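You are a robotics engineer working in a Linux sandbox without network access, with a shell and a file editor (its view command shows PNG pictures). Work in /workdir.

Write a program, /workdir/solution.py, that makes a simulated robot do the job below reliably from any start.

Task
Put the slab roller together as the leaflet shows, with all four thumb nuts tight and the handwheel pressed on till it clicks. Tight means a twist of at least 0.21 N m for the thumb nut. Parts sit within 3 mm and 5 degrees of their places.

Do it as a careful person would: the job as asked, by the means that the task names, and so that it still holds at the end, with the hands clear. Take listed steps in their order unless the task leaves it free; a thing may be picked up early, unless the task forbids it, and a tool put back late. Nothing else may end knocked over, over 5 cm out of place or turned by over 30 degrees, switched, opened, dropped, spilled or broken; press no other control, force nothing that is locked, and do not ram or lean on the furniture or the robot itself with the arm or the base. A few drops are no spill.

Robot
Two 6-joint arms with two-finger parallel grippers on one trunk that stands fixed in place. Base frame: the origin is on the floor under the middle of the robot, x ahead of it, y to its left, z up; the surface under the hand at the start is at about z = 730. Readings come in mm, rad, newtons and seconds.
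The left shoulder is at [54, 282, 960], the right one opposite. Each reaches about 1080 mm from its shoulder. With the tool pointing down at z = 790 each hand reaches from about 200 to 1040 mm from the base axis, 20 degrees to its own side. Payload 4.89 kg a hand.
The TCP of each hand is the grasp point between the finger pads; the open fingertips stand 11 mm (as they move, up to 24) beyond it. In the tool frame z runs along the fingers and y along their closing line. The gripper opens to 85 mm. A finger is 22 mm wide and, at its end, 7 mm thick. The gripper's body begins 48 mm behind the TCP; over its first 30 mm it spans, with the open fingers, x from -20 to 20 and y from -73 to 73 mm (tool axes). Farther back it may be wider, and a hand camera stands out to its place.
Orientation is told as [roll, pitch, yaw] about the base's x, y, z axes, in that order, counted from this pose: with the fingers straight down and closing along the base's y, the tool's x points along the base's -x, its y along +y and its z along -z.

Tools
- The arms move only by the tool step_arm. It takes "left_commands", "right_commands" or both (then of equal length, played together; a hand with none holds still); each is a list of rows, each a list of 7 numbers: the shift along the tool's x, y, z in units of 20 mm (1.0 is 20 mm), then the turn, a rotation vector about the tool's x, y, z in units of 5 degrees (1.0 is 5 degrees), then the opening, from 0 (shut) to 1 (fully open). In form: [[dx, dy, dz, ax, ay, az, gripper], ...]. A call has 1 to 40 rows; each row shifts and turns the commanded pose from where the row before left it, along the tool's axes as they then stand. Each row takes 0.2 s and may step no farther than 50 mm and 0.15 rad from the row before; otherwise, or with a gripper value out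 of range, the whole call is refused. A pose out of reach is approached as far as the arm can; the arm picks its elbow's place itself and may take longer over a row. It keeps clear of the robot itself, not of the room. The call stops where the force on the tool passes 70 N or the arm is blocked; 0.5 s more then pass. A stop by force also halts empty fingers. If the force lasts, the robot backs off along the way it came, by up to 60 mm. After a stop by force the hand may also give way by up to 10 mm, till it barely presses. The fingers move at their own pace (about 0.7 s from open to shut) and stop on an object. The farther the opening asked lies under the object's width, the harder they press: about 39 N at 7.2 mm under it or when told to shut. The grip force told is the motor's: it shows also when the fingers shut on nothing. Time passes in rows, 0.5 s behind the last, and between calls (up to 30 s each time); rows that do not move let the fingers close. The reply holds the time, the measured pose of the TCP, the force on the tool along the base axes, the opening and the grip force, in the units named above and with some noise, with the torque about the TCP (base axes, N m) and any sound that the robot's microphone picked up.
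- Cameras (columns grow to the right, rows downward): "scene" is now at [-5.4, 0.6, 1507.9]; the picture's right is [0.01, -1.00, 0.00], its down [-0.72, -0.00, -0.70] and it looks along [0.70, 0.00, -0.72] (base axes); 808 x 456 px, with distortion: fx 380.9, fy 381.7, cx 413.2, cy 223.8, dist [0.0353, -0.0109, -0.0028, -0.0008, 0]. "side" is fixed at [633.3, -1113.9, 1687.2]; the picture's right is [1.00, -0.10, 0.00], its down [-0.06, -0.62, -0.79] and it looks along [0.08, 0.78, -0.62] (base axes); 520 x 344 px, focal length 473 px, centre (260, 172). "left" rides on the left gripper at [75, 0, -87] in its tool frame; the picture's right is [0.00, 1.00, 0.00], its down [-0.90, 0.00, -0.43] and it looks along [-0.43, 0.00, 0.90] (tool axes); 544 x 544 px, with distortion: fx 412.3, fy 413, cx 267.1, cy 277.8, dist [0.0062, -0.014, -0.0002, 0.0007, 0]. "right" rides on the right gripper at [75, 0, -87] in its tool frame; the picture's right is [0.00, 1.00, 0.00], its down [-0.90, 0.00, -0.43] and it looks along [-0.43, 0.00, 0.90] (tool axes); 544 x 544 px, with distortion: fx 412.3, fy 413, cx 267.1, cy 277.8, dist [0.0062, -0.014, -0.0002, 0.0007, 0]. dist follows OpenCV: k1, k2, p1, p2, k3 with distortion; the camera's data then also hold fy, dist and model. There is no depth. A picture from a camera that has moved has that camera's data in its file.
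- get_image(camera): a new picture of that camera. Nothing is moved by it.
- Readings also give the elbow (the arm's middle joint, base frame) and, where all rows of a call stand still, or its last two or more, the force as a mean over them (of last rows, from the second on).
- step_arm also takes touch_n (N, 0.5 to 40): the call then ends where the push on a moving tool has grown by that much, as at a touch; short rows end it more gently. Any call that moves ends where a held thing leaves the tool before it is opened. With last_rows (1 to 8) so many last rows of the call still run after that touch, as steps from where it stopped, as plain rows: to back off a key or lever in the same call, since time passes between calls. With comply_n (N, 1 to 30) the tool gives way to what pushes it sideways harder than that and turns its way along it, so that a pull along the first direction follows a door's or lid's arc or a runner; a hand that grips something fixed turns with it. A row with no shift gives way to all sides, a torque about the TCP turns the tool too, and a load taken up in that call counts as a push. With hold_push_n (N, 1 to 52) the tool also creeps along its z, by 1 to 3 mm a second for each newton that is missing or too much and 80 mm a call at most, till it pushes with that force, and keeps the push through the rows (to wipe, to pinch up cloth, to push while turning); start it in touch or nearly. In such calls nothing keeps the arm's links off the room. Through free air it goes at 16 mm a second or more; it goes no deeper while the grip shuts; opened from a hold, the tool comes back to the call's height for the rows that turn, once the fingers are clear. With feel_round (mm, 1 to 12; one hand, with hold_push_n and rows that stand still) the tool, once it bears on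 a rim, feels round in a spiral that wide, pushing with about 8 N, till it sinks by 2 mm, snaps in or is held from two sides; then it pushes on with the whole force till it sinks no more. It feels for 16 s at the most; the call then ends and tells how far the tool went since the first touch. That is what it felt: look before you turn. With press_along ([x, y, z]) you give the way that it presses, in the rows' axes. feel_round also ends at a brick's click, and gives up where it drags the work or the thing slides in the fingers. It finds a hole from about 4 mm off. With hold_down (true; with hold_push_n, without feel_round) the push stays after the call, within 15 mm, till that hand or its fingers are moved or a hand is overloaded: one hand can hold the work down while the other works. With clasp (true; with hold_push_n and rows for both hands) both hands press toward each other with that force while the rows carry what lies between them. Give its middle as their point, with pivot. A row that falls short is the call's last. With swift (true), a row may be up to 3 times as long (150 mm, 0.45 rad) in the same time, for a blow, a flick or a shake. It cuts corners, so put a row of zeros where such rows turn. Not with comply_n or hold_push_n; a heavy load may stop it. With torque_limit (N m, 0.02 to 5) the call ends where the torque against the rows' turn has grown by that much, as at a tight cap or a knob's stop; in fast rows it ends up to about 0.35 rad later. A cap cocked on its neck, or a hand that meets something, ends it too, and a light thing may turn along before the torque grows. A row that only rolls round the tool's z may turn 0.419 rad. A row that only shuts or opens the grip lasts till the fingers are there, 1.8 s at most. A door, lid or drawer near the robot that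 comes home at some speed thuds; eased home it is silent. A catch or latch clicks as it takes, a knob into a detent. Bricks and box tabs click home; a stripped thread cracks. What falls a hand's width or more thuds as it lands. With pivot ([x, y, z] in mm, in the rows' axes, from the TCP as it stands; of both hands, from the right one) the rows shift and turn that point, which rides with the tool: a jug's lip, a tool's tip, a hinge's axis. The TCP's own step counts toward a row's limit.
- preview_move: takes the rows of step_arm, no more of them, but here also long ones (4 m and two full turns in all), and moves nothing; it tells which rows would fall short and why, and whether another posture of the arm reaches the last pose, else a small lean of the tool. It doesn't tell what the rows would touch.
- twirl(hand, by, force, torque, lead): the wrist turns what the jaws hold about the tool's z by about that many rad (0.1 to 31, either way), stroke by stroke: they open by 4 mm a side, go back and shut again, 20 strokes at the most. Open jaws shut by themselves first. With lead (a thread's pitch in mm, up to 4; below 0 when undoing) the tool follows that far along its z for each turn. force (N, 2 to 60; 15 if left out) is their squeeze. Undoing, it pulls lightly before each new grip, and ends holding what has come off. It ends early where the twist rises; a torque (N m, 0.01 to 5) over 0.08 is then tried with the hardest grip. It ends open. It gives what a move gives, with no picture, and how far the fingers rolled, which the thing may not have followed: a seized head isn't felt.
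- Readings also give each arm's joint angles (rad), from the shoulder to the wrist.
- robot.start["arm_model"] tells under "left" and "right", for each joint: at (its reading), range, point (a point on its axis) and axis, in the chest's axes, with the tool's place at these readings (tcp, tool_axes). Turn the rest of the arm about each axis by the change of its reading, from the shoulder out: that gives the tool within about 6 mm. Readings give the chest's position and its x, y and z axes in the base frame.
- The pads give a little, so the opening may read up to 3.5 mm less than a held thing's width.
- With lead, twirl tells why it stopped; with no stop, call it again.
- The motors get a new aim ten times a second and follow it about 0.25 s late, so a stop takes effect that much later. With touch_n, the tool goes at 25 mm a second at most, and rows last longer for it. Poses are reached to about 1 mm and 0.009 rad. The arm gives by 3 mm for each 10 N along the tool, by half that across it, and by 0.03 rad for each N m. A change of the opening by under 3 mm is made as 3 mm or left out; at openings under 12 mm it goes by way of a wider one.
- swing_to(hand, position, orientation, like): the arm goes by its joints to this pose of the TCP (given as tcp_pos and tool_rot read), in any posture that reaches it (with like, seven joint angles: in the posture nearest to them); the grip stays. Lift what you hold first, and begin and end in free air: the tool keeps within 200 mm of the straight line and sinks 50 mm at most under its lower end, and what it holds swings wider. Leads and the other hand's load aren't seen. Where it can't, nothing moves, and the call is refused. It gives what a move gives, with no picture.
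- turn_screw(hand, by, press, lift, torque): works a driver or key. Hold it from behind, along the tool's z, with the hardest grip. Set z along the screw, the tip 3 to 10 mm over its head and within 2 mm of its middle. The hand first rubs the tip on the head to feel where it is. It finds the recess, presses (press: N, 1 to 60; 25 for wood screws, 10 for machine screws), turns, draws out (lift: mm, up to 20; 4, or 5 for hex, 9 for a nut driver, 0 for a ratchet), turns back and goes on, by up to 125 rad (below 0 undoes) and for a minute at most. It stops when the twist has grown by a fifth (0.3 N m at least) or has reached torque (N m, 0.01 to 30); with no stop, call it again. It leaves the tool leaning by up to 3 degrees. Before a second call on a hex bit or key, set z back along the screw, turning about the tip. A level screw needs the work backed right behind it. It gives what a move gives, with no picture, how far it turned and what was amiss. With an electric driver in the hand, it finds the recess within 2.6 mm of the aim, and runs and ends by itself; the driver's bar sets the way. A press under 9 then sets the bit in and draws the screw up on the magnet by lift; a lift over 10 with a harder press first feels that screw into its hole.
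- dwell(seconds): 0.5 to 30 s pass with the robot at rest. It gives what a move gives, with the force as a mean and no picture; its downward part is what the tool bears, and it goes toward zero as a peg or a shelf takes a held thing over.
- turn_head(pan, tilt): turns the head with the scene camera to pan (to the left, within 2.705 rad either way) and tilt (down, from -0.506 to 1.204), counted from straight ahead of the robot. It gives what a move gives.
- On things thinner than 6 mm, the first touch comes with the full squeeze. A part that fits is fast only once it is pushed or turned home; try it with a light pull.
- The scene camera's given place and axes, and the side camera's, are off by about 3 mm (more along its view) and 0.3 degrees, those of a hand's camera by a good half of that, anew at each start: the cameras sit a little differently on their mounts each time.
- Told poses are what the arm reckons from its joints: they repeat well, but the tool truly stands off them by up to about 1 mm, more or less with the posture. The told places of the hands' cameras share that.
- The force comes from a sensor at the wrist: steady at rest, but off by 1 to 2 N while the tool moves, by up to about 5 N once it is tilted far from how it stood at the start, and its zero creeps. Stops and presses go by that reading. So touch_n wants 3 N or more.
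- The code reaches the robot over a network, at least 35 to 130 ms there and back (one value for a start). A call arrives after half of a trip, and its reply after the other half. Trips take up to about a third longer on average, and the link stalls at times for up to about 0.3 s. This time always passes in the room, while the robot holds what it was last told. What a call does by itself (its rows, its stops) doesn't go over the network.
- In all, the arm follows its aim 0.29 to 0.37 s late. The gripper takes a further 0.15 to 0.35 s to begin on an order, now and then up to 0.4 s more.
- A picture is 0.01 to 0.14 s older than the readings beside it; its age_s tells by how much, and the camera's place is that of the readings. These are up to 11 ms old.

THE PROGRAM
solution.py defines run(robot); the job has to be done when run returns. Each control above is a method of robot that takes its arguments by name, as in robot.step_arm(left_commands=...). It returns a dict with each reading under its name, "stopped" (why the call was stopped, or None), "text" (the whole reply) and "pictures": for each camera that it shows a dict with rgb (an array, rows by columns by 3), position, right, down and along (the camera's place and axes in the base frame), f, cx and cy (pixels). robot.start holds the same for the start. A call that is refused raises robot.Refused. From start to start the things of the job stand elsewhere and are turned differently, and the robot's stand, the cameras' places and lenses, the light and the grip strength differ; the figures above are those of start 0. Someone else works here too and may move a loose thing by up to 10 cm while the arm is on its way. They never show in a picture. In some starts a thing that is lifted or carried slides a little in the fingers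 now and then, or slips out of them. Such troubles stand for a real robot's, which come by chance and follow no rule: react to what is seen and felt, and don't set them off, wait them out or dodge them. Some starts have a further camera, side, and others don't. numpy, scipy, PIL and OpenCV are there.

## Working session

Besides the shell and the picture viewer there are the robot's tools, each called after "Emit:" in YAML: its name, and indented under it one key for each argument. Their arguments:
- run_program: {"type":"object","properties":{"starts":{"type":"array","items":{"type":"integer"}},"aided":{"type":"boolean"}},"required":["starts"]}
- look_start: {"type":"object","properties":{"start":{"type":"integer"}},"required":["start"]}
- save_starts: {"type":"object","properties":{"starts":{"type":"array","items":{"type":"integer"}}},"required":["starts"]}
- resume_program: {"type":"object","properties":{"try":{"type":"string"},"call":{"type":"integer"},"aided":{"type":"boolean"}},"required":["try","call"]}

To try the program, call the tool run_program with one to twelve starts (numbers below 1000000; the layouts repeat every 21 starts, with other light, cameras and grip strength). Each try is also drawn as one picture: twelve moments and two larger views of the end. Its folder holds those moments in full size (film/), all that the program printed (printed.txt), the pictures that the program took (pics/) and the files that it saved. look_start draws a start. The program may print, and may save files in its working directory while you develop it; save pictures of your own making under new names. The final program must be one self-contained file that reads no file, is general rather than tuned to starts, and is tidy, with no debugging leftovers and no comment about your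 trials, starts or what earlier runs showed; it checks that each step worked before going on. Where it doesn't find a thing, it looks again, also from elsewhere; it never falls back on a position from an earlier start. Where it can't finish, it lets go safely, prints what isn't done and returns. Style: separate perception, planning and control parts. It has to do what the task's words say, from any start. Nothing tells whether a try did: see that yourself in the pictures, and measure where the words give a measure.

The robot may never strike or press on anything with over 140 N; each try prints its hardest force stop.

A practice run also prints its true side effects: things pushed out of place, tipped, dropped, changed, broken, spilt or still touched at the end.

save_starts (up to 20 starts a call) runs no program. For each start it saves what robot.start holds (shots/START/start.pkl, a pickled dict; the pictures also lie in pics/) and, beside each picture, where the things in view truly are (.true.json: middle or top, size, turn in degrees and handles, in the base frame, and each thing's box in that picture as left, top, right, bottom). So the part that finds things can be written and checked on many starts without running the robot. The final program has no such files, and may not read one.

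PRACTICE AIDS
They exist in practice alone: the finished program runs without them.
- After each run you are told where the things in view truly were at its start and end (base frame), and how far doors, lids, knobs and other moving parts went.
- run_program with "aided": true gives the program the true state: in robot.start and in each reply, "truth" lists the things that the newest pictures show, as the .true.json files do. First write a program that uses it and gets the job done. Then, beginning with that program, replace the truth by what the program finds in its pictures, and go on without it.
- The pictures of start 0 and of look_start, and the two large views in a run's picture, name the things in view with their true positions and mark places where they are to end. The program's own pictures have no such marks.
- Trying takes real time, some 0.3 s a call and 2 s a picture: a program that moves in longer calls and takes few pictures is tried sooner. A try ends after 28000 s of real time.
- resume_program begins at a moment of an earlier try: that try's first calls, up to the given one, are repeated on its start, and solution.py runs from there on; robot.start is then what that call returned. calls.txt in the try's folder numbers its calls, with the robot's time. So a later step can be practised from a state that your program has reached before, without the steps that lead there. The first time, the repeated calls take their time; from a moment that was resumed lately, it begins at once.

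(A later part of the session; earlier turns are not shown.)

```bash
cd /workdir; cat src/c_perception.py
```

```text
# =====================================================================================
# Perception.  Colours tell roughly where a thing is; its edges then tell exactly.
# =====================================================================================

DEGREE = math.pi / 180
RESTING = vec(6, 6, 1.0, 0.4 * DEGREE, 0.4 * DEGREE, 6 * DEGREE)
ANYHOW = vec(6, 6, 6, 12 * DEGREE, 12 * DEGREE, 12 * DEGREE)
IN_HAND = vec(3, 0.4, 2, 0.6 * DEGREE, 3 * DEGREE, 0.6 * DEGREE)
SLIDING = vec(1, 1, 0.4, 1e-4, 1e-4, 0.2 * DEGREE)
STEADY = vec(0.4, 0.4, 0.3, 0.04 * DEGREE, 0.04 * DEGREE, 0.08 * DEGREE)


def ramp(values, low, high):
    return np.clip((values - low) / (high - low), 0, 1)


class Lens:
    """What has been learnt about one camera: how it sits on its mount, its arm's error, its colour cast."""

    def __init__(self):
        self.mount = np.eye(4)
        self.offset = np.zeros(3)
        self.cast = vec(0.05, 0.045)


class View:
    """One picture, freed of distortion, with its camera.  opening is given for a hand's camera."""

    def __init__(self, picture, lens, opening=None):
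        self.lens, self.opening = lens, opening
        self.focal, self.centre = vec(picture["f"], picture.get("fy", picture["f"])), vec(picture["cx"], picture["cy"])
        K = np.array([[self.focal[0], 0, self.centre[0]], [0, self.focal[1], self.centre[1]], [0, 0, 1]])
        rgb = np.ascontiguousarray(picture["rgb"], np.uint8)
        self.size = np.array(rgb.shape[1::-1])
        maps = cv2.initUndistortRectifyMap(K, vec(*picture.get("dist", np.zeros(5))), None, K, rgb.shape[1::-1],
                                           cv2.CV_32FC1)
        self.rgb = cv2.remap(rgb, *maps, cv2.INTER_CUBIC, borderMode=cv2.BORDER_REPLICATE)
        u, _, vt = np.linalg.svd(np.array([picture["right"], picture["down"], picture["along"]], float).T)
        self.told = pose(picture["position"], u @ vt)

    @property
    def T(self):
        return shifted(self.told @ self.lens.mount, self.lens.offset)

    @property
    def tool(self):
        return shifted(self.told @ inverse(HAND_CAMERA), self.lens.offset)

    @property
    def blinds(self):
        return [] if self.opening is None else [(hand_shape(round(self.opening), whole=False), self.tool)]

    def project(self, points):
        """Pixels and depths of points."""
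        q = apply(inverse(self.T), points)
        return q[..., :2] / np.maximum(q[..., 2:], 1.0) * self.focal + self.centre, q[..., 2]

    def shows(self, points, border=4):
        uv, depth = self.project(points)
        return (depth > 25) & (uv > border).all(-1) & (uv < self.size - 1 - border).all(-1)

    def sees(self, points, others):
        """Which points are in the picture and hidden neither by the hand nor by other things."""
        seen, eye = self.shows(points), self.T[:3, 3]
        for things, grow in ((others, -0.3), (self.blinds, 1.0)):
            for shape, T in things:
                if not seen.any():
                    break
                back = inverse(T)
                local, local_eye = apply(back, points[seen]), apply(back, eye)
                if ((np.minimum(local.min(0), local_eye) < shape.bounds[1]).all()
                        and (np.maximum(local.max(0), local_eye) > shape.bounds[0]).all()):
                    seen[seen] = ~shape.hides(local_eye, local, grow)
        return seen

    def read(self, image, points):
        """An image's values at points; those outside of the picture get its border's."""
        camera = inverse(self.T)
        q = camera[:3, :3].astype(np.float32) @ points.reshape(-1, 3).T.astype(np.float32)
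        q += camera[:3, 3:].astype(np.float32)
        depth = np.maximum(q[2], 1)
        u, v = (np.clip(q[i] / depth * float(self.focal[i]) + float(self.centre[i] + 0.5), 0,
                        int(self.size[i]) - 1).astype(np.int32) for i in range(2))
        return image.take(v * int(self.size[0]) + u).reshape(points.shape[:-1])

    def cover(self, things):
        """The mask of the pixels that things cover."""
        mask = np.zeros(self.rgb.shape[:2], np.uint8)
        for shape, T in things:
            for corners in shape.hulls():
                uv, depth = self.project(apply(T, corners))
                if depth.min() > 10:
                    cv2.fillConvexPoly(mask, cv2.convexHull(np.clip(uv, -9000, 9000).round().astype(np.int32)), 1)
        return cv2.dilate(mask, np.ones((3, 3), np.uint8)) > 0

    def tints(self):
        """Red over green, green over blue (both without the cast) and brightness, as logarithms."""
        q = np.log(cv2.GaussianBlur(self.rgb, (0, 0), 0.9).astype(np.float32) + 4)
        return (q[..., 0] - q[..., 1] - np.float32(self.lens.cast[0]),
                q[..., 1] - q[..., 2] - np.float32(self.lens.cast[1]), np.maximum(np.maximum(q[..., 0], q[..., 1]), q[..., 2]))

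    def learn_cast(self):
        """Take the commonest near-grey in the picture for true grey."""
        rg, gb, bright = (a[::3, ::3] for a in self.tints())
        lit = (bright > math.log(80)) & (bright < math.log(225))
        tints, grey = np.c_[rg[lit], gb[lit]], np.zeros(2)
        for width in (0.1, 0.07, 0.05, 0.03):
            near = tints[np.abs(tints - grey).max(1) < width]
            if len(near) > 300:
                grey = np.median(near, 0)
        self.lens.cast = self.lens.cast + grey

    def colour(self, name):
        """For each pixel, how well it fits a colour, from 0 to 1."""
        rg, gb, bright = self.tints()
        grey = ramp(np.maximum(np.abs(rg) * 1.2, np.abs(gb)), 0.17, 0.08)
        tan = ramp(gb, 0.08, 0.15) * ramp(gb, 0.42, 0.32) * ramp(rg, -0.04, 0.03) * ramp(rg, 0.3, 0.2)
        ground = bright[(np.maximum(grey, tan) > 0.5) & (bright > math.log(65))][::7]
        bright = bright - (np.median(ground) if ground.size > 70 else math.log(130))
        if name == "blue":
            return ramp(rg + gb, -0.1, -0.28)
        if name == "red":
            return ramp(rg, 0.3, 0.55) * ramp(gb - 0.7 * rg, 0.1, -0.1)
        if name == "orange":
            return ramp(rg, 0.2, 0.35) * ramp(gb - 0.7 * rg, -0.1, 0.1)
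        if name == "yellow":
            return ramp(gb, 0.33, 0.5) * ramp(rg - 0.2 * gb, 0.25, 0.12)
        if name == "dark":
            return np.maximum(grey, ramp(bright, -0.9, -1.5) * ramp(np.abs(rg + gb), 0.4, 0.2)) * ramp(bright, 0, -0.6)
        if name == "pale":
            return grey * ramp(bright, -0.75, 0.15)
        return tan

    def edges_across(self, uv, normals, radius):
        """The three clearest edges along each normal: their offsets in pixels and their strengths."""
        def slopes(image, offsets):
            total = 0
            for aside in (-1.5, 0, 1.5):
                at = (uv[:, None] + normals[:, None] * offsets[..., None]
                      + aside * normals[:, None, ::-1] * (-1, 1)).astype(np.float32)
                total = total + cv2.remap(image, at[..., 0], at[..., 1], cv2.INTER_CUBIC,
                                          borderMode=cv2.BORDER_REPLICATE)
            return np.linalg.norm(total[:, 2:] - total[:, :-2], axis=2) / 3

        rows = np.arange(len(uv))[:, None]
        steps = np.arange(-radius - 1, radius + 1.01, 0.5)
        slope = slopes(self.smooth, np.tile(steps, (len(uv), 1)))
        peaks = np.where((slope[:, 1:-1] >= slope[:, :-2]) & (slope[:, 1:-1] > slope[:, 2:]), slope[:, 1:-1], 0)
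        best = np.argsort(-np.minimum(peaks, 20) + 0.02 * np.abs(steps[2:-2]), axis=1)[:, :3]
        offsets, strengths = steps[2:-2][best], peaks[rows, best]
        if radius <= 4:
            # Blur acts on light, not on pixel values, so only there does an edge keep its place.
            fine = np.arange(-2, 2.01, 0.5)
            for k in range(2):
                slope = slopes(self.light, offsets[:, k, None] + fine)
                i = slope[:, 1:-1].argmax(1)[:, None] + 1
                a, b, c = (slope[rows, i + j][:, 0] for j in (-1, 0, 1))
                offsets[:, k] += fine[i[:, 0] + 1] + np.clip(0.25 * (a - c) / np.minimum(a - 2 * b + c, -1e-9),
                                                             -0.25, 0.25)
        return offsets, strengths

    def smooth(self):
        return cv2.GaussianBlur(self.rgb.astype(np.float32), (0, 0), 0.7)

    def light(self):
        return cv2.GaussianBlur((self.rgb.astype(np.float32) / 255) ** 2.1, (0, 0), 0.7)


class Outline:
    """The visible edge points of a shape in one view, with the picture's edges near each."""

    def __init__(self, view, shape, T, others, radius, on_hand=False):
        self.view = view
        local, tangents = shape.edges(apply(inverse(T), view.T[:3, 3]))
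        points = apply(T, local)
        uv, depth = view.project(points)
        along = view.project(points + 0.1 * tangents @ T[:3, :3].T)[0] - uv
        length = np.linalg.norm(along, axis=1)
        keep = view.shows(points) if on_hand else view.sees(points, [(shape, T)] + others)
        keep &= length * depth / view.focal[0] > 0.025
        self.local, self.uv = local[keep], uv[keep]
        self.normals = along[keep, ::-1] * (-1, 1) / length[keep, None]
        if len(self.local):
            self.offsets, strengths = view.edges_across(self.uv, self.normals, radius)
            self.trust = ramp(strengths, 1.5, 9.0)
            self.clear = strengths > 2.5

    def misfits(self, T):
        moved = ((self.view.project(apply(T, self.local))[0] - self.uv) * self.normals).sum(1)
        return self.offsets - moved[:, None]

    def pull(self, T, blur):
        """Each point's misfit, its weight, and its derivatives by the shape's and the camera's pose."""
        misfits = self.misfits(T)
        weights = self.trust * np.exp(-0.5 * (misfits / blur) ** 2)
        total = weights.sum(1)
        misfit = (weights * misfits).sum(1) / (total + 1e-9)
        points, camera = apply(T, self.local), self.view.T
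        q = apply(inverse(camera), points)
        g = self.normals * self.view.focal / q[:, 2:]
        g = np.c_[g, -(g * q[:, :2]).sum(1) / q[:, 2]]
        outer = g @ camera[:3, :3].T
        return (misfit, total / (total + 0.25) / max(blur, 1.0) ** 2,
                np.c_[outer, np.cross(points - T[:3, 3], outer)], -np.c_[g, np.cross(q, g)])

    def matched(self, T):
        return (self.clear & (np.abs(self.misfits(T)) < 0.8)).any(1)


def outlines(views, shape, T, others, radius, on_hand=False):
    found = (Outline(view, shape, T, others, radius, on_hand) for view in views)
    return [outline for outline in found if len(outline.local)]


def nudged(T, step):
    return pose(T[:3, 3] + step[:3], turn(step[3:]) @ T[:3, :3])


def offset_from(T, start):
    return np.r_[T[:3, 3] - start[:3, 3], turn_of(T[:3, :3] @ start[:3, :3].T)]


def fit_pose(views, shape, T, others, leeway, radii=(10, 4, 2), axes=np.eye(3), expected=None):
    """Move a shape till its edges lie on the pictures'.

    leeway is how far it may be from the expected pose (by default T), along and about axes.
    Returns the pose and the share of its visible edge points that found an edge.
    """
    expected = T if expected is None else expected
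    both = np.kron(np.eye(2), axes)
    prior = both @ np.diag(leeway ** -2.0) @ both.T
    found = []
    for radius in radii:
        found = outlines(views, shape, T, others, radius)
        for blur in np.geomspace(radius * 0.5, max(radius * 0.15, 0.5), 5):
            H, b = prior.copy(), -prior @ offset_from(T, expected)
            for outline in found:
                misfit, weight, J, _ = outline.pull(T, blur)
                H += J.T @ (J * weight[:, None])
                b += J.T @ (weight * misfit)
            T = nudged(T, np.linalg.solve(H, b))
    hits = [outline.matched(T) for outline in found]
    return T, sum(h.sum() for h in hits) / max(sum(len(h) for h in hits), 25)


def calibrate(views, base, others):
    """Fit a hand camera's mount and the base's pose together, by the base and the open fingers."""
    lens, pads, start = views[0].lens, pad_edges(), base
    prior = vec(8, 8, 4, 0.3 * DEGREE, 0.3 * DEGREE, 3 * DEGREE, 2, 2, 3, *[0.2 * DEGREE] * 3) ** -2.0
    for radius in (14, 10, 6, 4, 2, 2):
        found = [(outline, None) for outline in outlines(views, BASE_SHAPE, base, others, radius)]
        for view in views:
            found += [(outline, view.tool) for outline in outlines([view], pads, view.tool, [], radius, True)]
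        for blur in np.geomspace(radius * 0.5, max(radius * 0.15, 0.5), 4):
            H = np.diag(prior)
            b = -prior * np.r_[offset_from(base, start), offset_from(lens.mount, np.eye(4))]
            for outline, tool in found:
                misfit, weight, J, J_mount = outline.pull(base if tool is None else tool, blur)
                J = np.c_[J * (tool is None), J_mount]
                H += J.T @ (J * weight[:, None])
                b += J.T @ (weight * misfit)
            step = np.linalg.solve(H, b)
            base, lens.mount = nudged(base, step[:6]), lens.mount @ pose(step[6:9], turn(step[9:]))
    return fit_pose(views, BASE_SHAPE, base, others, STEADY, (2,))


def sight_held(view, kind, held, others):
    """A part's pose in the tool's frame, where it may have slid or turned between the pads since it was at held."""
    def fit(start):
        T, share = fit_pose([view], kind.shape, view.tool @ start, others, IN_HAND, (14, 8, 4, 2), view.tool[:3, :3])
        return share, inverse(view.tool) @ T

    share, best = fit(held)
    note("in hand", kind.name, round(share, 2), offset_from(best, held) * (1, 1, 1, 57, 57, 57))
    if share < 0.6 or gap(best, held)[0] > 1.5 or gap(best, held)[1] > 2 * DEGREE:
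        starts = [best] + [pose(shift) @ held for shift in (7 * X, -7 * X, 5 * Z)]
        starts += [pose(R=turn(Y * angle * DEGREE)) @ held for angle in (-18, -8, 8, 18)]
        other_share, other = max(map(fit, starts), key=lambda option: option[0])
        share, best = fit(other if other_share > share + 0.05 else best)
        note("in hand again", round(share, 2), offset_from(best, held) * (1, 1, 1, 57, 57, 57))
    return best if share > 0.4 else held


class Stencil:
    """One colour in several views, without the pixels that known things cover."""

    def __init__(self, views, colour, known):
        self.maps = {}
        for view in views:
            free = ~view.cover(known + view.blinds)
            free[[0, -1]], free[:, [0, -1]] = False, False
            self.maps[view] = (free * (view.colour(colour) + 1j)).astype(np.complex64)

    def share(self, points):
        """The mean colour at each set of points, less where few of them show."""
        total = sum(view.read(values, points).mean(-1) for view, values in self.maps.items())
        return total.real / (total.imag + 0.1)

    def scorer(self, kind, near):
        """A function that tells how well a part at poses near one fills the colour and ends with it."""
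        inside, outside = probes(kind)
        around = {}
        for view in best_views(self.maps, near[:3, 3]):
            eye = apply(inverse(near), view.T[:3, 3])
            around[view] = outside[~kind.shape.hides(eye, 2 * outside - eye, 2.5)][:48]

        def score(places, turns):
            within = without = 0
            for view, points in around.items():
                seen = view.read(self.maps[view], places[:, None] + np.vstack([inside, points]) @ turns.swapaxes(1, 2))
                within, without = within + seen[:, :len(inside)].mean(1), without + seen[:, len(inside):].mean(1)
            return within.real / (within.imag + 0.1) - 0.8 * (without.real + 0.04) / (without.imag + 0.1)

        return score


def best_views(views, point):
    """The few views that show a place from nearest."""
    showing = [view for view in views if view.shows(point, -20)] or list(views)[:1]
    return sorted(showing, key=lambda view: np.linalg.norm(view.T[:3, 3] - point))[:3]


def spread_out(points, count):
    """So many of the points, each as far as can be from those before it."""
    chosen, distance = [], np.linalg.norm(points, axis=1)
    for _ in range(count):
        chosen.append(points[distance.argmax()])
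        away = np.linalg.norm(points - chosen[-1], axis=1)
        distance = np.minimum(distance, away) if len(chosen) > 1 else away
    return np.array(chosen)


@functools.lru_cache(None)
def probes(kind):
    """Points just within a part's coloured body and points a little outside of it."""
    body = Shape()
    body.boxes, body.rods = kind.shape.boxes[:1], kind.shape.rods if kind is WHEEL else kind.shape.rods[:1]
    if body.boxes:
        body.rods = []
    skin, rim = body.skin(8.0), 4.5
    points = np.random.default_rng(0).uniform(skin.min(0) - 2 * rim, skin.max(0) + 2 * rim, (20000, 3))
    depth = body.distance(points)
    return (spread_out(points[(depth < -1.0) & (depth > -4.0)], 56),
            spread_out(points[(depth > rim) & (depth < 1.5 * rim)], 160))


def search(stencil, kind, spots, rests):
    """Poses, the likeliest first, at which a part that rests on one of the spots (a grid) fits the colour."""
    step = np.linalg.norm(spots[1, 0, :2] - spots[0, 0, :2])
    along, radius, found = heading(spots[1, 0] - spots[0, 0]), int(kind.reach / step) + 5, []
    for rest in rests:
        middles = spots + Z * kind.height(rest)
        colour = stencil.share(middles[:, :, None]).astype(np.float32)
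        upright = kind.spin is not None and abs(rest[2, kind.spin]) > 0.99
        yaws = [0.0] if upright else np.arange(0, math.pi, np.clip(7.0 / kind.reach, 0.09, 0.5))
        scores = []
        for yaw in yaws:
            inside = np.zeros((2 * radius + 1,) * 2, np.uint8)
            cells = (probes(kind)[0] @ (turn(Z * yaw) @ rest).T)[:, 1::-1] / step + radius
            cv2.fillConvexPoly(inside, cv2.convexHull(cells.round().astype(np.int32)), 1)
            outside = cv2.dilate(inside, disc(4)) - cv2.dilate(inside, disc(2))
            scores.append(cv2.filter2D(colour, -1, inside / inside.sum() - 0.7 * outside / outside.sum(),
                                       borderType=cv2.BORDER_CONSTANT))
        best, which = np.max(scores, 0), np.argmax(scores, 0)
        for cell in zip(*np.nonzero((best > 0.2) & (best == cv2.dilate(best, disc(3))))):
            found.append((best[cell], pose(middles[cell], turn(Z * (along + yaws[which[cell]])) @ rest)))
    return [T for _, T in sorted(found, key=lambda option: -option[0])]


def shake(score, T, leeway, axes=np.eye(3)):
    """The best score of the poses within a leeway, and that pose."""
    random, spread, mean = np.random.default_rng(0), leeway.copy(), np.zeros(6)
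    for _ in range(7):
        steps = random.normal(mean, spread, (160, 6))
        turns = Rotation.from_rotvec(steps[:, 3:] @ axes.T).as_matrix() @ T[:3, :3]
        scores = score(T[:3, 3] + steps[:, :3] @ axes.T, turns)
        best = steps[np.argsort(0.002 * ((steps / leeway) ** 2).sum(1) - scores)[:16]]
        mean, spread = best.mean(0), 0.7 * best.std(0) + 0.3 * spread
    return np.median(scores), nudged(T, np.r_[axes @ mean[:3], axes @ mean[3:]])


def grid(low, high, z, step):
    """Points over a level rectangle, by x and y."""
    x, y = np.meshgrid(*[np.arange(a, b + 1e-6, step) for a, b in zip(low, high)], indexing="ij")
    return np.stack([x, y, np.full(x.shape, z)], -1)


def disc(radius):
    return cv2.getStructuringElement(cv2.MORPH_ELLIPSE, (2 * radius + 1,) * 2)


def find_base(views):
    """The base's pose from afar, or None."""
    cells = grid((250, -700), (1150, 700), NOMINAL_TABLE + BOARD_THICK + PLATE_THICK, 3)
    blue = (Stencil(views, "blue", []).share(cells[:, :, None]) > 0.45).astype(np.uint8)
    blue = cv2.morphologyEx(cv2.morphologyEx(blue, cv2.MORPH_CLOSE, disc(4)), cv2.MORPH_OPEN, disc(15))
    count, labels = cv2.connectedComponents(blue)
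    orange = Stencil(views, "orange", [])
    strip = np.c_[np.full(20, 3 - PLATE_X), np.linspace(-100, 100, 20), np.zeros(20)]
    best, best_score = None, 0.9
    for label in range(1, count):
        middle, size, angle = cv2.minAreaRect(cells[labels == label][:, :2].astype(np.float32))
        if abs(size[0] + size[1] - 2 * (PLATE_X + PLATE_Y)) > 70:
            continue
        for quarter in range(4):
            T = pose((*middle, cells[0, 0, 2]), turn(Z * (angle * DEGREE + quarter * math.pi / 2)))
            T, share = fit_pose(views, BASE_SHAPE, T, [], RESTING * (1, 1, 2, 0.5, 0.5, 0.5), (4, 3, 2))
            score = share + orange.share(apply(T, strip)[None])[0]
            if score > best_score:
                best, best_score = T, score
    return best


def find_board(overview, views, base, others):
    """The corners of the wooden board's top in the base's frame: (low x, low y), (high x, high y)."""
    cells = grid((-260, -620), (260, 620), -PLATE_THICK, 4)
    wood = Stencil([overview], "tan", []).share(apply(base, cells)[:, :, None]) > 0.45
    wood = cv2.morphologyEx(wood.astype(np.uint8), cv2.MORPH_OPEN, disc(1))
    wood[(np.abs(cells[..., 0]) < PLATE_X + 20) & (np.abs(cells[..., 1]) < PLATE_Y + 20)] = 1
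    wood = cv2.morphologyEx(wood, cv2.MORPH_CLOSE, np.ones((1, 31), np.uint8))
    labels = cv2.connectedComponents(wood, connectivity=4)[1]
    wood = labels == labels[len(labels) // 2, labels.shape[1] // 2]
    corners = np.zeros((2, 2))
    for axis, along in enumerate((cells[:, 0, 0], cells[0, :, 1])):
        counts = wood.sum(1 - axis)
        corners[:, axis] = along[np.flatnonzero(counts > 0.35 * counts.max())[[0, -1]]]
    for end, axis in itertools.product(range(2), range(2)):
        ends = np.c_[corners, [-PLATE_THICK] * 2]
        ends[:, axis] = corners[end, axis]
        side = Shape()
        side.line(*ends)
        leeway = np.where(np.arange(6) == axis, 6.0, 1e-4)
        T, share = fit_pose(views, side, base, others, leeway, (10, 4, 2), base[:3, :3])
        if share > 0.4:
            corners[end, axis] += (inverse(base) @ T)[axis, 3]
    return corners


def find_leaflet(overview, base, board):
    """The pose of the leaflet that stands behind the board, or None: a busy card with a light rim."""
    bright = overview.tints()[2]
    busy = ramp(cv2.GaussianBlur(np.abs(bright - cv2.GaussianBlur(bright, (0, 0), 2.5)), (0, 0), 2.5), 0.03, 0.08)
    wide, high = LEAFLET_WIDE / 2, LEAFLET_HIGH

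    def rim(out):
        along = np.linspace(0.1, 0.9, 8)[:, None]
        corners = np.array([(0, -wide - out, -out), (0, wide + out, -out), (0, wide + out, high + out),
                            (0, -wide - out, high + out)])
        return np.vstack([a + (b - a) * along for a, b in zip(corners, np.roll(corners, 1, 0))])

    def read(image, points, places, turns):
        return overview.read(image, places[:, None] + points @ np.swapaxes(turns, -1, -2))

    def roughly(*poses):
        return (read(busy, rim(-30), *poses) - read(busy, rim(45), *poses)).mean(1)

    def exactly(*poses):
        step = read(bright, rim(-5), *poses) - read(bright, rim(8), *poses)
        return roughly(*poses) + 4 * np.clip(step, -0.1, 0.2).mean(1)

    spots = apply(base, grid((board[1, 0], board[0, 1] + 100), board[1] + (320, 100), -PLATE_THICK - BOARD_THICK, 16))
    spots, options = spots.reshape(-1, 3), []
    for yaw in np.arange(-42, 43, 6) * DEGREE:
        R = base[:3, :3] @ turn(Z * yaw) @ turn(Y * LEAFLET_LEAN)
        scores = roughly(spots, R)
        options.append((scores.max(), pose(spots[scores.argmax()], R)))
    options = [shake(exactly, T, vec(10, 10, 0.01, 1e-4, 1e-4, 3 * DEGREE))
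               for _, T in sorted(options, key=lambda option: -option[0])[:3]]
    score, T = max(options, key=lambda option: option[0])
    return T if score > 0.6 else None
```

```bash
cd /workdir; cat src/d_world.py
```

```text
SURE, LIKELY, HOPELESS = 1.27, 1.0, 0.75


class Part:
    """A part of the kit.  T is None while it is missing; seat is set once it is on the machine."""

    def __init__(self, kind):
        self.kind, self.T, self.seat = kind, None, None
        self.fast, self.regrips, self.failures = False, 0, []


class World:
    """Where things are, as far as the pictures have shown."""

    def __init__(self, base, board, leaflet):
        self.base, self.site, self.board = base, base, board  # board: its corners in the frame of site
        self.fixtures = [] if leaflet is None else [(LEAFLET_SHAPE, leaflet)]
        self.parts = [Part(kind) for kind in STEPS for _ in kind.seats]

    def things(self, *without):
        """Shapes and poses of all that is known, the base first."""
        return [(BASE_SHAPE, self.base)] + self.fixtures + [(part.kind.shape, part.T) for part in self.parts
                                                            if part.T is not None and part not in without]

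    def add_stands(self):
        """Take note of the chocks and the holder in which the round parts lie at first."""
        for part in self.parts:
            if part.kind.stand is not None and part.T is not None and part.kind.rest_of(part.T) == 0:
                foot = (*part.T[:2, 3], self.ground(part.T[:3, 3]))
                self.fixtures.append((part.kind.stand, pose(foot, turn(Z * (heading(part.T[:3, 1]) - math.pi / 2)))))

    def move_base(self, T):
        T = levelled(shifted(T, Z * (self.base[2, 3] - T[2, 3])))
        for part in self.parts:
            if part.seat is not None:
                part.T = T @ inverse(self.base) @ part.T
        self.base = T

    def track_base(self, views, carried=None, hiding=()):
        """Follow the base, which may slide on the board and which each arm meets a little elsewhere."""
        others = self.things(carried)[1:] + list(hiding)
        T, share = fit_pose(views, BASE_SHAPE, self.base, others, SLIDING, (8, 4, 2))
        if share < 0.55:
            wide = fit_pose(views, BASE_SHAPE, self.base, others, SLIDING * (15, 15, 1, 1, 1, 15), (24, 14, 8, 4, 2))
            T, share = wide if wide[1] > max(share + 0.2, 0.55) else (T, share)
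        note("base", round(share, 2), offset_from(T, self.base) * (1, 1, 1, 57, 57, 57))
        if share > 0.45:
            self.move_base(T)
        return share > 0.45

    def loose(self, kind):
        return [part for part in self.parts if part.kind is kind and part.T is not None and part.seat is None]

    def missing(self, kind=None):
        return [part for part in self.parts if kind in (None, part.kind) and part.T is None]

    def occupant(self, seat):
        return next((part for part in self.parts if part.seat is seat), None)

    def open_steps(self):
        """The kinds and seats that are still to be done, in the leaflet's order."""
        return [(kind, seat) for kind in STEPS for seat in kind.seats
                if self.occupant(seat) is None or not self.occupant(seat).fast]

    def way_in(self, kind):
        return self.base[:3, 1] if kind is WHEEL else -Z

    def on_plate(self, points, grow=0.0):
        return (np.abs(apply(inverse(self.base), points)[..., :2]) < vec(PLATE_X, PLATE_Y) + grow).all(-1)

    def ground(self, points, grow=0.0):
        """The height of the table, the board or the plate under each of the points."""
        q = apply(inverse(self.site), points)[..., :2]
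        on_board = ((q > self.board[0] - grow) & (q < self.board[1] + grow)).all(-1)
        return self.base[2, 3] - PLATE_THICK * ~self.on_plate(points, grow) - BOARD_THICK * ~on_board

    def floating(self, kind, T, others):
        """From 0 for a part that lies on the ground to 1 for one that touches nothing."""
        skin = apply(T, kind.skin)
        high = (skin[:, 2] - self.ground(skin, -1.0)).min()
        if high > 2.5 and min(shape.distance(apply(inverse(there), skin)).min() for shape, there in others) < 1.5:
            return 0.35 * ramp(high, 2.5, 14.0)
        return ramp(abs(high), 2.5, 14.0)

    def spots(self, around=None, reach=220.0):
        """A grid of points on the ground, on and around the board or near a place."""
        low, high = self.board[0] - (60, 90), self.board[1] + (220, 90)
        if around is not None:
            middle = apply(inverse(self.site), around)[:2]
            low, high = middle - reach, middle + reach
        spots = apply(self.site, grid(low, high, 0, 4))
        spots[..., 2] = self.ground(spots, 4.0)
        return spots

    def crowded(self, kind, T, others):
        """Whether a part there would be within something else."""
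        inner = apply(T, probes(kind)[0])
        return any((shape.distance(apply(inverse(there), inner)) < -1.5).mean() > 0.08 for shape, there in others)

    def judge(self, stencil, kind, T, others, leeway):
        """Fit a part near T, whichever way round suits best; gives a score up to 1.6 and the pose."""
        views, options, tried = best_views(stencil.maps, T[:3, 3]), [], []
        for flip in half_turns(Z, X):
            start = T @ pose(R=flip)
            if all(gap(kind.nearest(start, other), other)[1] > 0.1 for other in tried):
                tried.append(start)
                fitted, share = fit_pose(views, kind.shape, start, others, leeway, (7, 4, 2))
                colour = stencil.scorer(kind, fitted)(fitted[None, :3, 3], fitted[None, :3, :3])[0]
                floating, unusual = self.floating(kind, fitted, others), kind.rest_of(fitted) != 0
                options.append((share + 0.6 * min(colour / 0.65, 1) - 0.4 * floating - 0.05 * unusual, fitted))
        return max(options, key=lambda option: option[0])

    def examine(self, stencil, kind, T, others):
        """As judge, but where the fit is doubtful it also tries places and leanings nearby."""
        best = self.judge(stencil, kind, T, others, RESTING)
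        if not HOPELESS < best[0] < SURE:
            return best
        T, scorer = best[1], stencil.scorer(kind, best[1])
        starts = [T] + [shifted(T, sign * 9 * T[:3, np.ptp(kind.skin, axis=0).argmax()]) for sign in SIGNS]
        if kind.leanings:
            turned_ones = [shake(scorer, pose(T[:3, 3], turn(Z * yaw * math.pi / 4) @ rest), ANYHOW / 2)
                           for rest in kind.leanings + kind.rests[1:2] for yaw in range(8)]
            starts = [T] + [start for _, start in sorted(turned_ones, key=lambda option: -option[0])[:7]]
        for start in starts:
            if best[0] < SURE + 0.05:
                best = max(best, self.judge(stencil, kind, start, others, ANYHOW), key=lambda option: option[0])
        return best

    def stencil(self, views, kind, others):
        like_base = kind.colour in ("blue", "orange")
        return Stencil(views, kind.colour, [(shape, T) for shape, T in others if (shape is BASE_SHAPE and like_base)
                                            or (shape is not BASE_SHAPE and shape.bounds[1][2] > 5)])

    def find(self, views, kind, around=None):
        """Look for the missing parts of a kind, first in its usual way of lying."""
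        missing, doubtful = self.missing(kind), []
        stencil = self.stencil(views, kind, self.things()) if missing else None
        for rests in (kind.rests[:1], kind.rests[1:]):
            for T in search(stencil, kind, self.spots(around), rests)[:4 * len(missing) + 3] if missing else ():
                others = self.things()
                if not missing or self.crowded(kind, T, others):
                    continue
                colour, T = shake(stencil.scorer(kind, T), T, RESTING * (1, 1, 0.3, 1, 1, 1))
                if colour < 0.3 or (kind.leanings and any(gap(T, other)[0] < 8 for _, other in doubtful)):
                    continue
                score, T = self.examine(stencil, kind, T, others)
                note("find", kind.name, round(colour, 2), round(score, 2), apply(inverse(self.base), T[:3, 3]))
                if score < SURE:
                    doubtful.append((score, T))
                elif not self.crowded(kind, T, others):
                    missing.pop().T = T
        for score, T in sorted(doubtful, key=lambda option: -option[0]):
            if missing and score > LIKELY and not self.crowded(kind, T, self.things()):
                missing.pop().T = T

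    def find_all(self, views, around=None):
        for kind in (GAP, CAP, WHEEL, DRIVEN, GUARD, PLAIN, FEED, LOWER, NUT):
            self.find(views, kind, around)

    def review(self, views):
        """Forget the loose parts that the views would show if they were still there."""
        for part in self.parts:
            if part.T is not None and part.seat is None:
                others, points = self.things(part), apply(part.T, probes(part.kind)[0])
                showing = [view for view in views if view.sees(points, others).mean() > 0.7]
                if showing:
                    score, T = self.examine(self.stencil(showing, part.kind, others), part.kind, part.T, others)
                    note("review", part.kind.name, round(score, 2), round(gap(T, part.T)[0], 1))
                    part.T = T if score > LIKELY else None

    def sight_at_seat(self, views, part, seat, backs):
        """A part's pose in its seat or one of backs mm before it, or None if the views don't show it there."""
        kind, others, stencil = part.kind, self.things(part), Stencil(views, part.kind.colour, [])
        options = []
        for back in backs:
            start = shifted(self.base @ seat, -self.way_in(kind) * back)
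            T, share = fit_pose(views, kind.shape, start, others, ANYHOW / 4, (7, 4, 2))
            inner = apply(T, probes(kind)[0])
            inner = inner[np.any([view.sees(inner, others) for view in views], 0)]
            colour = stencil.share(inner[None])[0] if len(inner) > 8 else 0.0
            note("at seat", kind.name, back, round(share, 2), round(colour, 2), offset_from(T, self.base @ seat) * (1, 1, 1, 57, 57, 57))
            if share > 0.5 and colour > 0.3:
                options.append((share - back / 1000, T))
        return max(options, key=lambda option: option[0])[1] if options else None

    def sits(self, kind, T, seat, proud):
        """Whether a part at T is in a seat, standing out of it by proud at the most."""
        place = self.base @ seat
        offset = offset_from(kind.nearest(T, place), place)
        out = -offset[:3] @ self.way_in(kind)
        return (np.linalg.norm(offset[:3] + out * self.way_in(kind)) < 2.7 and -4 < out < proud + (4.5 if proud else 2.7)
                and np.linalg.norm(offset[3:]) < (10 if proud else 5) * DEGREE)

    def place(self, part, T, seat):
        """Note where a part was seen, and whether that is in a seat."""
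        kind, part.T = part.kind, T
        if T is None or not self.sits(kind, T, seat, kind.proud):
            part.seat, part.fast = None, False
        else:
            out = np.clip((self.base @ seat - T)[:3, 3] @ self.way_in(kind), 0, kind.proud)
            part.T = shifted(self.base @ seat, -self.way_in(kind) * out)
            part.seat, part.fast = seat, part.fast or not kind.proud

    def update(self, views, around=None):
        """Bring the places of all things up to date; a part that fell may also have found a seat."""
        if not self.track_base(views):
            base = find_base(views)
            self.move_base(self.base if base is None else base)
        self.review(views)
        self.find_all(views, around)
        for kind, _ in self.open_steps()[:1]:
            for seat, part in itertools.product(kind.seats, self.loose(kind) + self.missing(kind)):
                if self.occupant(seat) is None and part.seat is None:
                    self.place(part, part.T if part.T is not None else
                               self.sight_at_seat(views, part, seat, np.arange(0, kind.entry + 4, 7)), seat)
```

```bash
cd /workdir; cat src/e_planning.py
```

```text
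# =====================================================================================
# Planning: which hand takes a part how, and by which way it gets there.
# =====================================================================================

MOST_LEAN = 62 * DEGREE
TIGHT, ROOMY, TRAVEL_ROOM = 1.5, 7.0, 16.0
LINK_RADIUS = 60.0
FAST, GENTLE, SLOW = 45.0, 16.0, 5.0  # mm a row

Grip = collections.namedtuple("Grip", "G width cost")  # G is the tool's pose in the part's frame
Stance = collections.namedtuple("Stance", "cost tool opening short")  # short: how far over its place a part is let go
Plan = collections.namedtuple("Plan", "cost arm part grip take put seat")
Leg = collections.namedtuple("Leg", "poses narrow")


class Kinematics:
    """An arm's build, to tell beforehand which poses it reaches and where its links then are."""

    def __init__(self, start, side):
        model = start["arm_model"][side]
        chest = pose(start["chest position"], np.transpose(start["chest axes"]))
        moving = [i for i, (low, high) in enumerate(model["range"]) if high > low]
        points, axes = apply(chest, np.array(model["point"])[moving]), np.array(model["axis"])[moving] @ chest[:3, :3].T
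        tool, across = chest @ pose(model["tcp"], np.transpose(model["tool_axes"])), axes[1]
        self.shoulder, self.hand = points[0], (tool[:3, 3] - points[4]) @ tool[:3, 2]
        wrist = tool[:3, 3] - self.hand * tool[:3, 2]
        self.aside, self.link = (wrist - points[0]) @ across, (wrist - points[3]) @ unit(np.cross(across, tool[:3, 2]))
        self.upper, self.fore = (np.linalg.norm(np.cross(points[i + 1] - points[i], across)) for i in (1, 2))
        self.roll_limit = model["range"][-1][1] - 0.08
        self.roll_zero = (math.atan2(across @ tool[:3, 0], across @ tool[:3, 1])
                          - np.sign(axes[-1] @ tool[:3, 2]) * model["at"][-1])

    def _wrist(self, T):
        wrist = T[:3, 3] - self.hand * T[:3, 2]
        out = wrist - self.shoulder
        bearing = heading(out) - math.asin(self.aside / max(math.hypot(*out[:2]), abs(self.aside)))
        across = vec(-math.sin(bearing), math.cos(bearing), 0)
        sideways = vec(across[1] * T[2, 2], -across[0] * T[2, 2], across[0] * T[1, 2] - across[1] * T[0, 2])
        knuckle = wrist - self.link * unit(sideways)
        return wrist, knuckle, knuckle - self.aside * across, across

    def stretch(self, T):
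        """How far the arm is stretched out at a pose: 1 is straight."""
        return np.linalg.norm(self._wrist(T)[2] - self.shoulder) / (self.upper + self.fore)

    def roll(self, T):
        """How far the last joint has turned the tool about its z."""
        across = self._wrist(T)[3]
        return wrap(math.atan2(across @ T[:3, 0], across @ T[:3, 1]) - self.roll_zero)

    def reaches(self, T):
        return 0.3 < self.stretch(T) < 0.991 and abs(self.roll(T)) < self.roll_limit

    def pulled_in(self, T):
        """T, or the pose that the arm still reaches on the way from there to the shoulder."""
        inward = unit((self.shoulder - T[:3, 3]) * (1, 1, 0))
        for _ in range(8):
            excess = (self.stretch(T) - 0.9915) * (self.upper + self.fore)
            if excess < 0:
                break
            T = shifted(T, inward * (excess + 0.5))
        return T

    def links(self, T):
        """Middles of balls that cover the wrist and the near end of the forearm."""
        wrist, knuckle, end, across = self._wrist(T)
        span = min(np.linalg.norm(end - self.shoulder), self.upper + self.fore)
        bend = math.acos(np.clip((span ** 2 + self.fore ** 2 - self.upper ** 2) / (2 * span * self.fore), -1, 1))
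        back = turn(across * bend) @ unit(self.shoulder - end)
        return np.array([wrist, (wrist + knuckle) / 2, knuckle, (knuckle + end) / 2, end, end + 80 * back,
                         end + 160 * back])


class Room:
    """The obstacles as they stand."""

    def __init__(self, world, *without):
        self.world, self.things = world, world.things(*without)
        rim = slab((*world.board[0], -PLATE_THICK - 0.1), (*world.board[1], -PLATE_THICK)).points
        clouds = [apply(T, shape.skin(8.0 if shape is LEAFLET_SHAPE else 4.0)) for shape, T in self.things]
        points = np.vstack(clouds + [apply(world.site, rim)])
        inner = (points[:, 2] < world.ground(points, -3.0) + 0.5)
        self.points = points[~inner].astype(np.float32)
        self.tree = cKDTree(self.points)

    def clearance(self, shape, T, enough):
        """The distance of a shape from everything else, told up to enough."""
        corners = apply(T, shape.corners)
        nearest = min(enough, (corners[:, 2] - self.world.ground(corners)).min())
        if nearest > 0:
            low, high = corners.min(0) - enough, corners.max(0) + enough
            points = self.points[self.points[:, 2] > low[2]]
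            for axis in range(2):
                points = points[(points[:, axis] > low[axis]) & (points[:, axis] < high[axis])]
            points = apply(inverse(T), points)
            points = points[((points > shape.bounds[0] - enough) & (points < shape.bounds[1] + enough)).all(1)]
            if len(points):
                nearest = min(nearest, shape.distance(points).min())
        return nearest

    def arm_clearance(self, arm, T, opening, enough):
        links = arm.kinematics.links(T)
        apart = np.minimum(self.tree.query(links, distance_upper_bound=LINK_RADIUS + enough)[0],
                           links[:, 2] - self.world.ground(links)).min() - LINK_RADIUS
        return apart if apart < 0 else min(apart, self.clearance(hand_shape(round(opening)), T, enough))

    def in_sight(self, eye, points):
        """The share of the points that nothing hides from eye."""
        hidden = np.zeros(len(points), bool)
        for shape, T in self.things:
            hidden |= shape.hides(apply(inverse(T), eye), apply(inverse(T), points))
        return 1 - hidden.mean()

    def free_spots(self, radius):
        """Points on the board around which it is bare for a radius, and by how much more."""
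        world = self.world
        spots = apply(world.site, grid(world.board[0] + radius, world.board[1] - radius, -PLATE_THICK, 15))
        spots = spots.reshape(-1, 3)
        spots = spots[world.ground(spots) < spots[:, 2] + 1]
        standing = self.points[self.points[:, 2] > spots[0, 2] + 1]
        spare = cKDTree(standing[:, :2]).query(spots[:, :2])[0] - radius
        return spots[spare > 0], spare[spare > 0]


def lean_of(T):
    return math.acos(np.clip(-T[2, 2], -1, 1))


@functools.lru_cache(None)
def grips_of(kind):
    """All ways to hold a part, the best first."""
    grips = []
    for (point, across, width, cost), sign, step, bite in itertools.product(kind.pinches, SIGNS, range(24), kind.bites):
        along = turn(across * step * math.pi / 12) @ (-Z if abs(across[2]) < 0.5 else Y)
        if kind.spin is not None and (step > 0 if across[kind.spin] else sign < 0):
            continue
        R = np.c_[np.cross(sign * across, along), sign * across, along]
        G = pose(point - along * (fingertip(width) - bite), R)
        palm = apply(inverse(G), kind.skin)
        if not ((palm[:, 2] < -44) & (np.abs(palm[:, 0]) < 23)).any() and palm[:, 2].min() > -78:
            grips.append(Grip(G, width, cost + 0.5 * kind.bites.index(bite)))
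    return sorted(grips, key=lambda grip: grip.cost)


def upright_grip(kind):
    """The best grip from straight above on a part in its seat."""
    return next(grip for grip in grips_of(kind) if grip.G[2, 2] < -0.999)


def pressing_pose(wheel, way):
    """The tool's pose whose shut fingertips touch the back of the wheel's hub, leaning away from its rim."""
    T = tool_pose((0, 0, 0), heading(way) + math.pi, -30 * DEGREE)
    return shifted(T, apply(wheel, vec(0, -6, 0)) - apply(T, vec(11, 0, fingertip(0))))


def stance_costs(arm, tools):
    """What speaks against each tool pose before obstacles are looked at; those out of question are left out."""
    options, tools = [], [T for T in tools if T[2, 2] < -math.cos(MOST_LEAN)]
    now = arm.kinematics.roll(arm.tcp) if tools else 0.0
    for T in tools:
        if arm.kinematics.reaches(T):
            options.append(((lean_of(T) / (30 * DEGREE)) ** 2 + float(ramp(arm.kinematics.stretch(T), 0.96, 0.99))
                            + 0.08 * abs(arm.kinematics.roll(T) - now), T))
    return sorted(options, key=lambda option: option[0])


def best_stance(room, arm, grip, options, spares, shorts, worst):
    """The best of the options at which the fingers can open and shut, if it costs less than worst."""
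    best = None
    for (cost, T), short in sorted(itertools.product(options, shorts), key=lambda pair: pair[0][0] + pair[1] / 12):
        cost += short / 12
        if cost >= worst:
            break
        T = shifted(T, Z * short)
        apart = room.arm_clearance(arm, T, grip.width, ROOMY)
        for index, spare in enumerate(spares if apart > TIGHT else ()):
            opening = min(grip.width + spare, FULL_OPENING)
            least = min(apart, room.clearance(hand_shape(round(opening)), T, ROOMY))
            total = cost + 0.5 * index + 2.5 * float(ramp(least, ROOMY, TIGHT)) ** 2
            if least > TIGHT and total < worst and (lean_of(T) < 0.1 or TIGHT < min(
                    room.clearance(hand_shape(round(opening)), shifted(T, by * 18), ROOMY) for by in (Z, -T[:3, 2]))):
                best, worst = Stance(total, T, opening, short), total
            if least >= apart:
                break
    return best


def take_options(arm, part, grip):
    tools = np.array(part.kind.alike(part.T) if part.kind.spin is not None else [part.T]) @ grip.G
    return sorted(((cost + 1.5 * sum(gap(T, failed)[0] < 7 and gap(T, failed)[1] < 0.2 for failed in part.failures), T)
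                   for cost, T in stance_costs(arm, tools) if arm.kinematics.reaches(shifted(T, Z * 25))),
                  key=lambda option: option[0])


def plan_take(room, arm, grip, options, worst):
    return best_stance(room, arm, grip, options, (14, 9, 6), (0,), worst)


def best_plan(world, arms, parts, puts_of, shorts, seat, worst):
    """The cheapest way to take one of the parts and put it down at one of puts_of(arm, part, grip)."""
    best, rooms, options, puts = None, {part: Room(world, part) for part in parts}, [], {}
    for part, arm, grip in itertools.product(parts, arms, grips_of(parts[0].kind)):
        takes = take_options(arm, part, grip)
        if takes:
            far = np.linalg.norm(part.T[:2, 3] - arm.kinematics.shoulder[:2]) / 1000
            options.append((grip.cost + far + 0.3 * arm.parked, takes, part, arm, grip))
    for cost, takes, part, arm, grip in sorted(options, key=lambda option: option[0] + option[1][0][0]):
        if cost + takes[0][0] >= worst:
            break
        key = (arm, id(grip), part if seat is None else None)
        if key not in puts:
            puts[key] = best_stance(rooms[part], arm, grip, puts_of(arm, part, grip), (8, 4), shorts,
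                                    worst - cost - takes[0][0])
        take = puts[key] and plan_take(rooms[part], arm, grip, takes, worst - cost - puts[key].cost)
        if take:
            worst = cost + take.cost + puts[key].cost
            best = Plan(worst, arm, part, grip, take, puts[key], seat)
    return best


def seat_options(world, arm, kind, grip, seat):
    """The tool poses, with their costs, that bring a part into its seat."""
    tools = np.array(kind.alike(world.base @ seat)) @ grip.G
    tools = tools[tools[:, 2, 2] < -math.cos(2 * DEGREE if kind is NUT else 40 * DEGREE)]
    return [(cost, T) for cost, T in stance_costs(arm, tools)
            if arm.kinematics.reaches(shifted(T, world.way_in(kind) * -(kind.entry + 12)))]


def plan_seating(world, arms, parts, seat):
    """A plan that takes one of the parts straight to a seat, or None."""
    return best_plan(world, arms, parts, lambda arm, part, grip: seat_options(world, arm, part.kind, grip, seat),
                     parts[0].kind.drops, seat, 10.0)


def plan_fastening(world, arms, part, tools, opening):
    """The arm and the tool pose, of those given or turned half round, with which to work on a part on the machine."""
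    room, grip, options = Room(world, part), Grip(None, opening, 0), []
    tools = [T @ pose(R=R) for T in tools for R in half_turns(Z)]
    for arm in arms:
        stance = best_stance(room, arm, grip, stance_costs(arm, tools), (0,), (0,), np.inf)
        if stance is not None:
            options.append((stance.cost + 2 * arm.parked, arm, stance.tool))
    return min(options, key=lambda option: option[0])[1:] if options else None


def resting_places(world, arms, part, seat, count=5):
    """A few bare spots on the board, from which a hand that reaches the seat can take the part."""
    kind = part.kind
    able = [arm for arm in arms if any(seat_options(world, arm, kind, grip, seat) for grip in grips_of(kind))] or arms
    spots, spare = Room(world, part).free_spots(0.8 * kind.reach + 8)
    costs = np.linalg.norm(spots - part.T[:3, 3], axis=1) / 400 + 1.5 * ramp(spare, 55, 0)
    costs += 3 * ramp(np.linalg.norm(spots - part.T[:3, 3], axis=1), 70, 40)
    costs += [20 * max(0, min(arm.kinematics.stretch(tool_pose(spot + Z * 100)) for arm in able) - 0.94)
              for spot in spots]
    chosen = []
    for i in np.argsort(costs):
        if len(chosen) < count and all(np.linalg.norm(spots[i] - spot) > 60 for _, spot in chosen):
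            chosen.append((costs[i], spots[i]))
    return chosen


def resting_options(arm, kind, grip, places, now):
    """The tool poses, with their costs, that lay a part down, best in its usual way of lying.

    A part may also be set down askew, so far that it still tips the right way by itself.
    """
    options = []
    for index, rest in enumerate(kind.rests[:3 if now is None else now + 1]):
        turns = np.array([T[:3, :3] for T in kind.alike(pose(R=rest))]) @ grip.G[:3, :3]
        level = turns[turns[:, 2, 2].argmin()]
        upright = swing(level[:, 2], -Z)
        for askew in (0.0, 20 * DEGREE) if kind is NUT and index == 0 else (0.0,):
            tool = turn(unit(upright) * askew) @ level
            R = tool @ grip.G[:3, :3].T
            if askew <= np.linalg.norm(upright) and tool[2, 2] < -math.cos(MOST_LEAN):
                for cost, spot in places:
                    tools = [pose(spot + Z * kind.height(R), turn(Z * yaw * math.pi / 6) @ R) @ grip.G
                             for yaw in range(12)]
                    options += [(cost + more + 1.5 * (askew > 0) + 8 * index, T) for more, T in stance_costs(arm, tools)]
    return sorted(options, key=lambda option: option[0])


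def plan_resting(world, arms, parts, seat):
    """A plan that lays one of the parts down where and how it is better to take, or None."""
    places = {part: resting_places(world, arms, part, seat) for part in parts}
    return best_plan(world, arms, parts, lambda arm, part, grip: resting_options(
        arm, part.kind, grip, places[part], part.kind.rest_of(part.T)), (0, 2.5, 5), None, 25.0)


def plan_next(world, arms, kind, seat):
    """A plan that seats a part or, if that is awkward, lays it ready; one that lies on the machine goes first."""
    loose = world.loose(kind)
    for parts in ([part for part in loose if world.on_plate(part.T[:3, 3], 20)], loose):
        if parts:
            plan = plan_seating(world, arms, parts, seat)
            if plan is None or (plan.cost > 7 and not plan.part.regrips):
                plan = plan_resting(world, arms, parts, seat) or plan
            if plan is not None:
                return plan
    return None


def between(A, B, speed, roll=None):
    """Poses on the straight way to B, a row apart; roll is about how far the tool is to spin on it."""
    tip = swing(A[:3, 2], B[:3, 2])
    spin = heading(A[:3, :3].T @ turn(-tip) @ B[:3, 0])
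    if roll is not None:
        spin = roll + wrap(spin - roll)
    turning = math.hypot(spin, np.linalg.norm(tip))
    count = max(1, math.ceil(np.linalg.norm(B[:3, 3] - A[:3, 3]) / speed - 1e-6), math.ceil(turning / 0.145))
    return [pose(A[:3, 3] + s * (B[:3, 3] - A[:3, 3]), turn(tip * s) @ A[:3, :3] @ turn(Z * spin * s))
            for s in np.arange(1, count + 1) / count]


def nearest_on(poses, point):
    """The pose on a path that lies nearest to a point."""
    options = []
    for A, B in zip(poses, poses[1:]):
        way = B[:3, 3] - A[:3, 3]
        s = np.clip((point - A[:3, 3]) @ way / max(way @ way, 1e-9), 0, 1)
        options.append(nudged(A, s * offset_from(B, A)))
    return min(options, key=lambda T: np.linalg.norm(T[:3, 3] - point))


def plan_route(room, arm, start, goal, opening, load):
    """The lowest clear way to a goal, as three legs: up, across and down.

    load is the shape that the hand holds and its pose in the tool's frame, or None.
    """
    def narrowest(poses):
        least = TRAVEL_ROOM
        for T in poses:
            least = min(least, room.arm_clearance(arm, T, opening, TRAVEL_ROOM))
            if load is not None:
                least = min(least, room.clearance(load[0], T @ load[1], TRAVEL_ROOM))
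            if least < -3:
                break
        return least

    def path(corners, step, roll=None):
        return [kinematics.pulled_in(T) for A, B in zip(corners, corners[1:]) for T in between(A, B, step, roll)]

    def raised(T, level):
        return shifted(T, Z * max(0, level - T[2, 3]))

    def climb(end, level):
        """The corners of the roomiest way up from an end, straight or after a step aside, and its least gap."""
        best = [end, raised(end, level)], narrowest(path([end, raised(end, level)], 12.0))
        for step in range(8) if level > end[2, 3] + 20 else ():
            if best[1] > ROOMY:
                break
            aside = shifted(end, turn(Z * step * math.pi / 4) @ vec(12, 0, 8))
            corners = [end, aside, raised(aside, level)]
            least = narrowest(path(corners, 6.0))
            if least > best[1] + 2:
                best = corners, least
        return best

    def leg(corners, least, roll=None):
        moves = any(max(gap(corners[0], T)) > 1e-6 for T in corners)
        return Leg(path(corners, FAST if least > ROOMY else 2 * SLOW, roll) if moves else [], least <= ROOMY)

    kinematics = arm.kinematics
    roll = kinematics.roll(goal) - kinematics.roll(start)
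    low, high = sorted((start[2, 3], goal[2, 3]))
    for level in np.arange(low, max(high, room.world.base[2, 3] + 340) + 25, 25):
        tops = [raised(start, level), raised(goal, level)]
        if all(narrowest([T]) > TRAVEL_ROOM - 0.1 for T in [kinematics.pulled_in(tops[0])] + path(tops, 24.0, roll)):
            break
    (up, up_gap), (down, down_gap) = climb(start, level), climb(goal, level)
    across = [up[-1], down[-1]]
    return leg(up, up_gap), leg(across, narrowest(path(across, 24.0, roll)), roll), leg(down[::-1], down_gap)


def look_pose(target, yaw, distance, lean=0.0):
    """The tool's pose whose camera has the target in the middle of its picture."""
    T = tool_pose((0, 0, 0), yaw, lean)
    return shifted(T, target - apply(T @ HAND_CAMERA, Z * distance))


def plan_look(room, arm, points, wanted, opening=FULL_OPENING, unlike=()):
    """A pose like the wanted one, in reach and in the clear, from which the camera sees the points, or None.

    Its line of sight differs from those of the poses in unlike.
    """
    target = points.mean(0)
    distance = np.linalg.norm(apply(wanted, HAND_CAMERA[:3, 3]) - target)
    options = [wanted] + [look_pose(target, yaw * math.pi / 6, distance + more, lean * DEGREE)
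                          for yaw in range(12) for lean in (-35, -18, 0, 18) for more in (0, 50, 110)]
    best, worst = None, np.inf
    for cost, T in sorted(((gap(T, wanted)[0] / 150 + gap(T, wanted)[1], T) for T in options), key=lambda o: o[0]):
        if cost >= worst:
            break
        sight = unit(apply(T, HAND_CAMERA[:3, 3]) - target)
        if (arm.kinematics.reaches(T) and room.arm_clearance(arm, T, opening, TRAVEL_ROOM) > (ROOMY if T is wanted else 15)
                and all(sight @ unit(apply(other, HAND_CAMERA[:3, 3]) - target) < 0.88 for other in unlike)):
            cost += 8 * max(0, 0.8 - room.in_sight(apply(T, HAND_CAMERA[:3, 3]), points))
            if cost < worst:
                best, worst = T, cost
    return best
```

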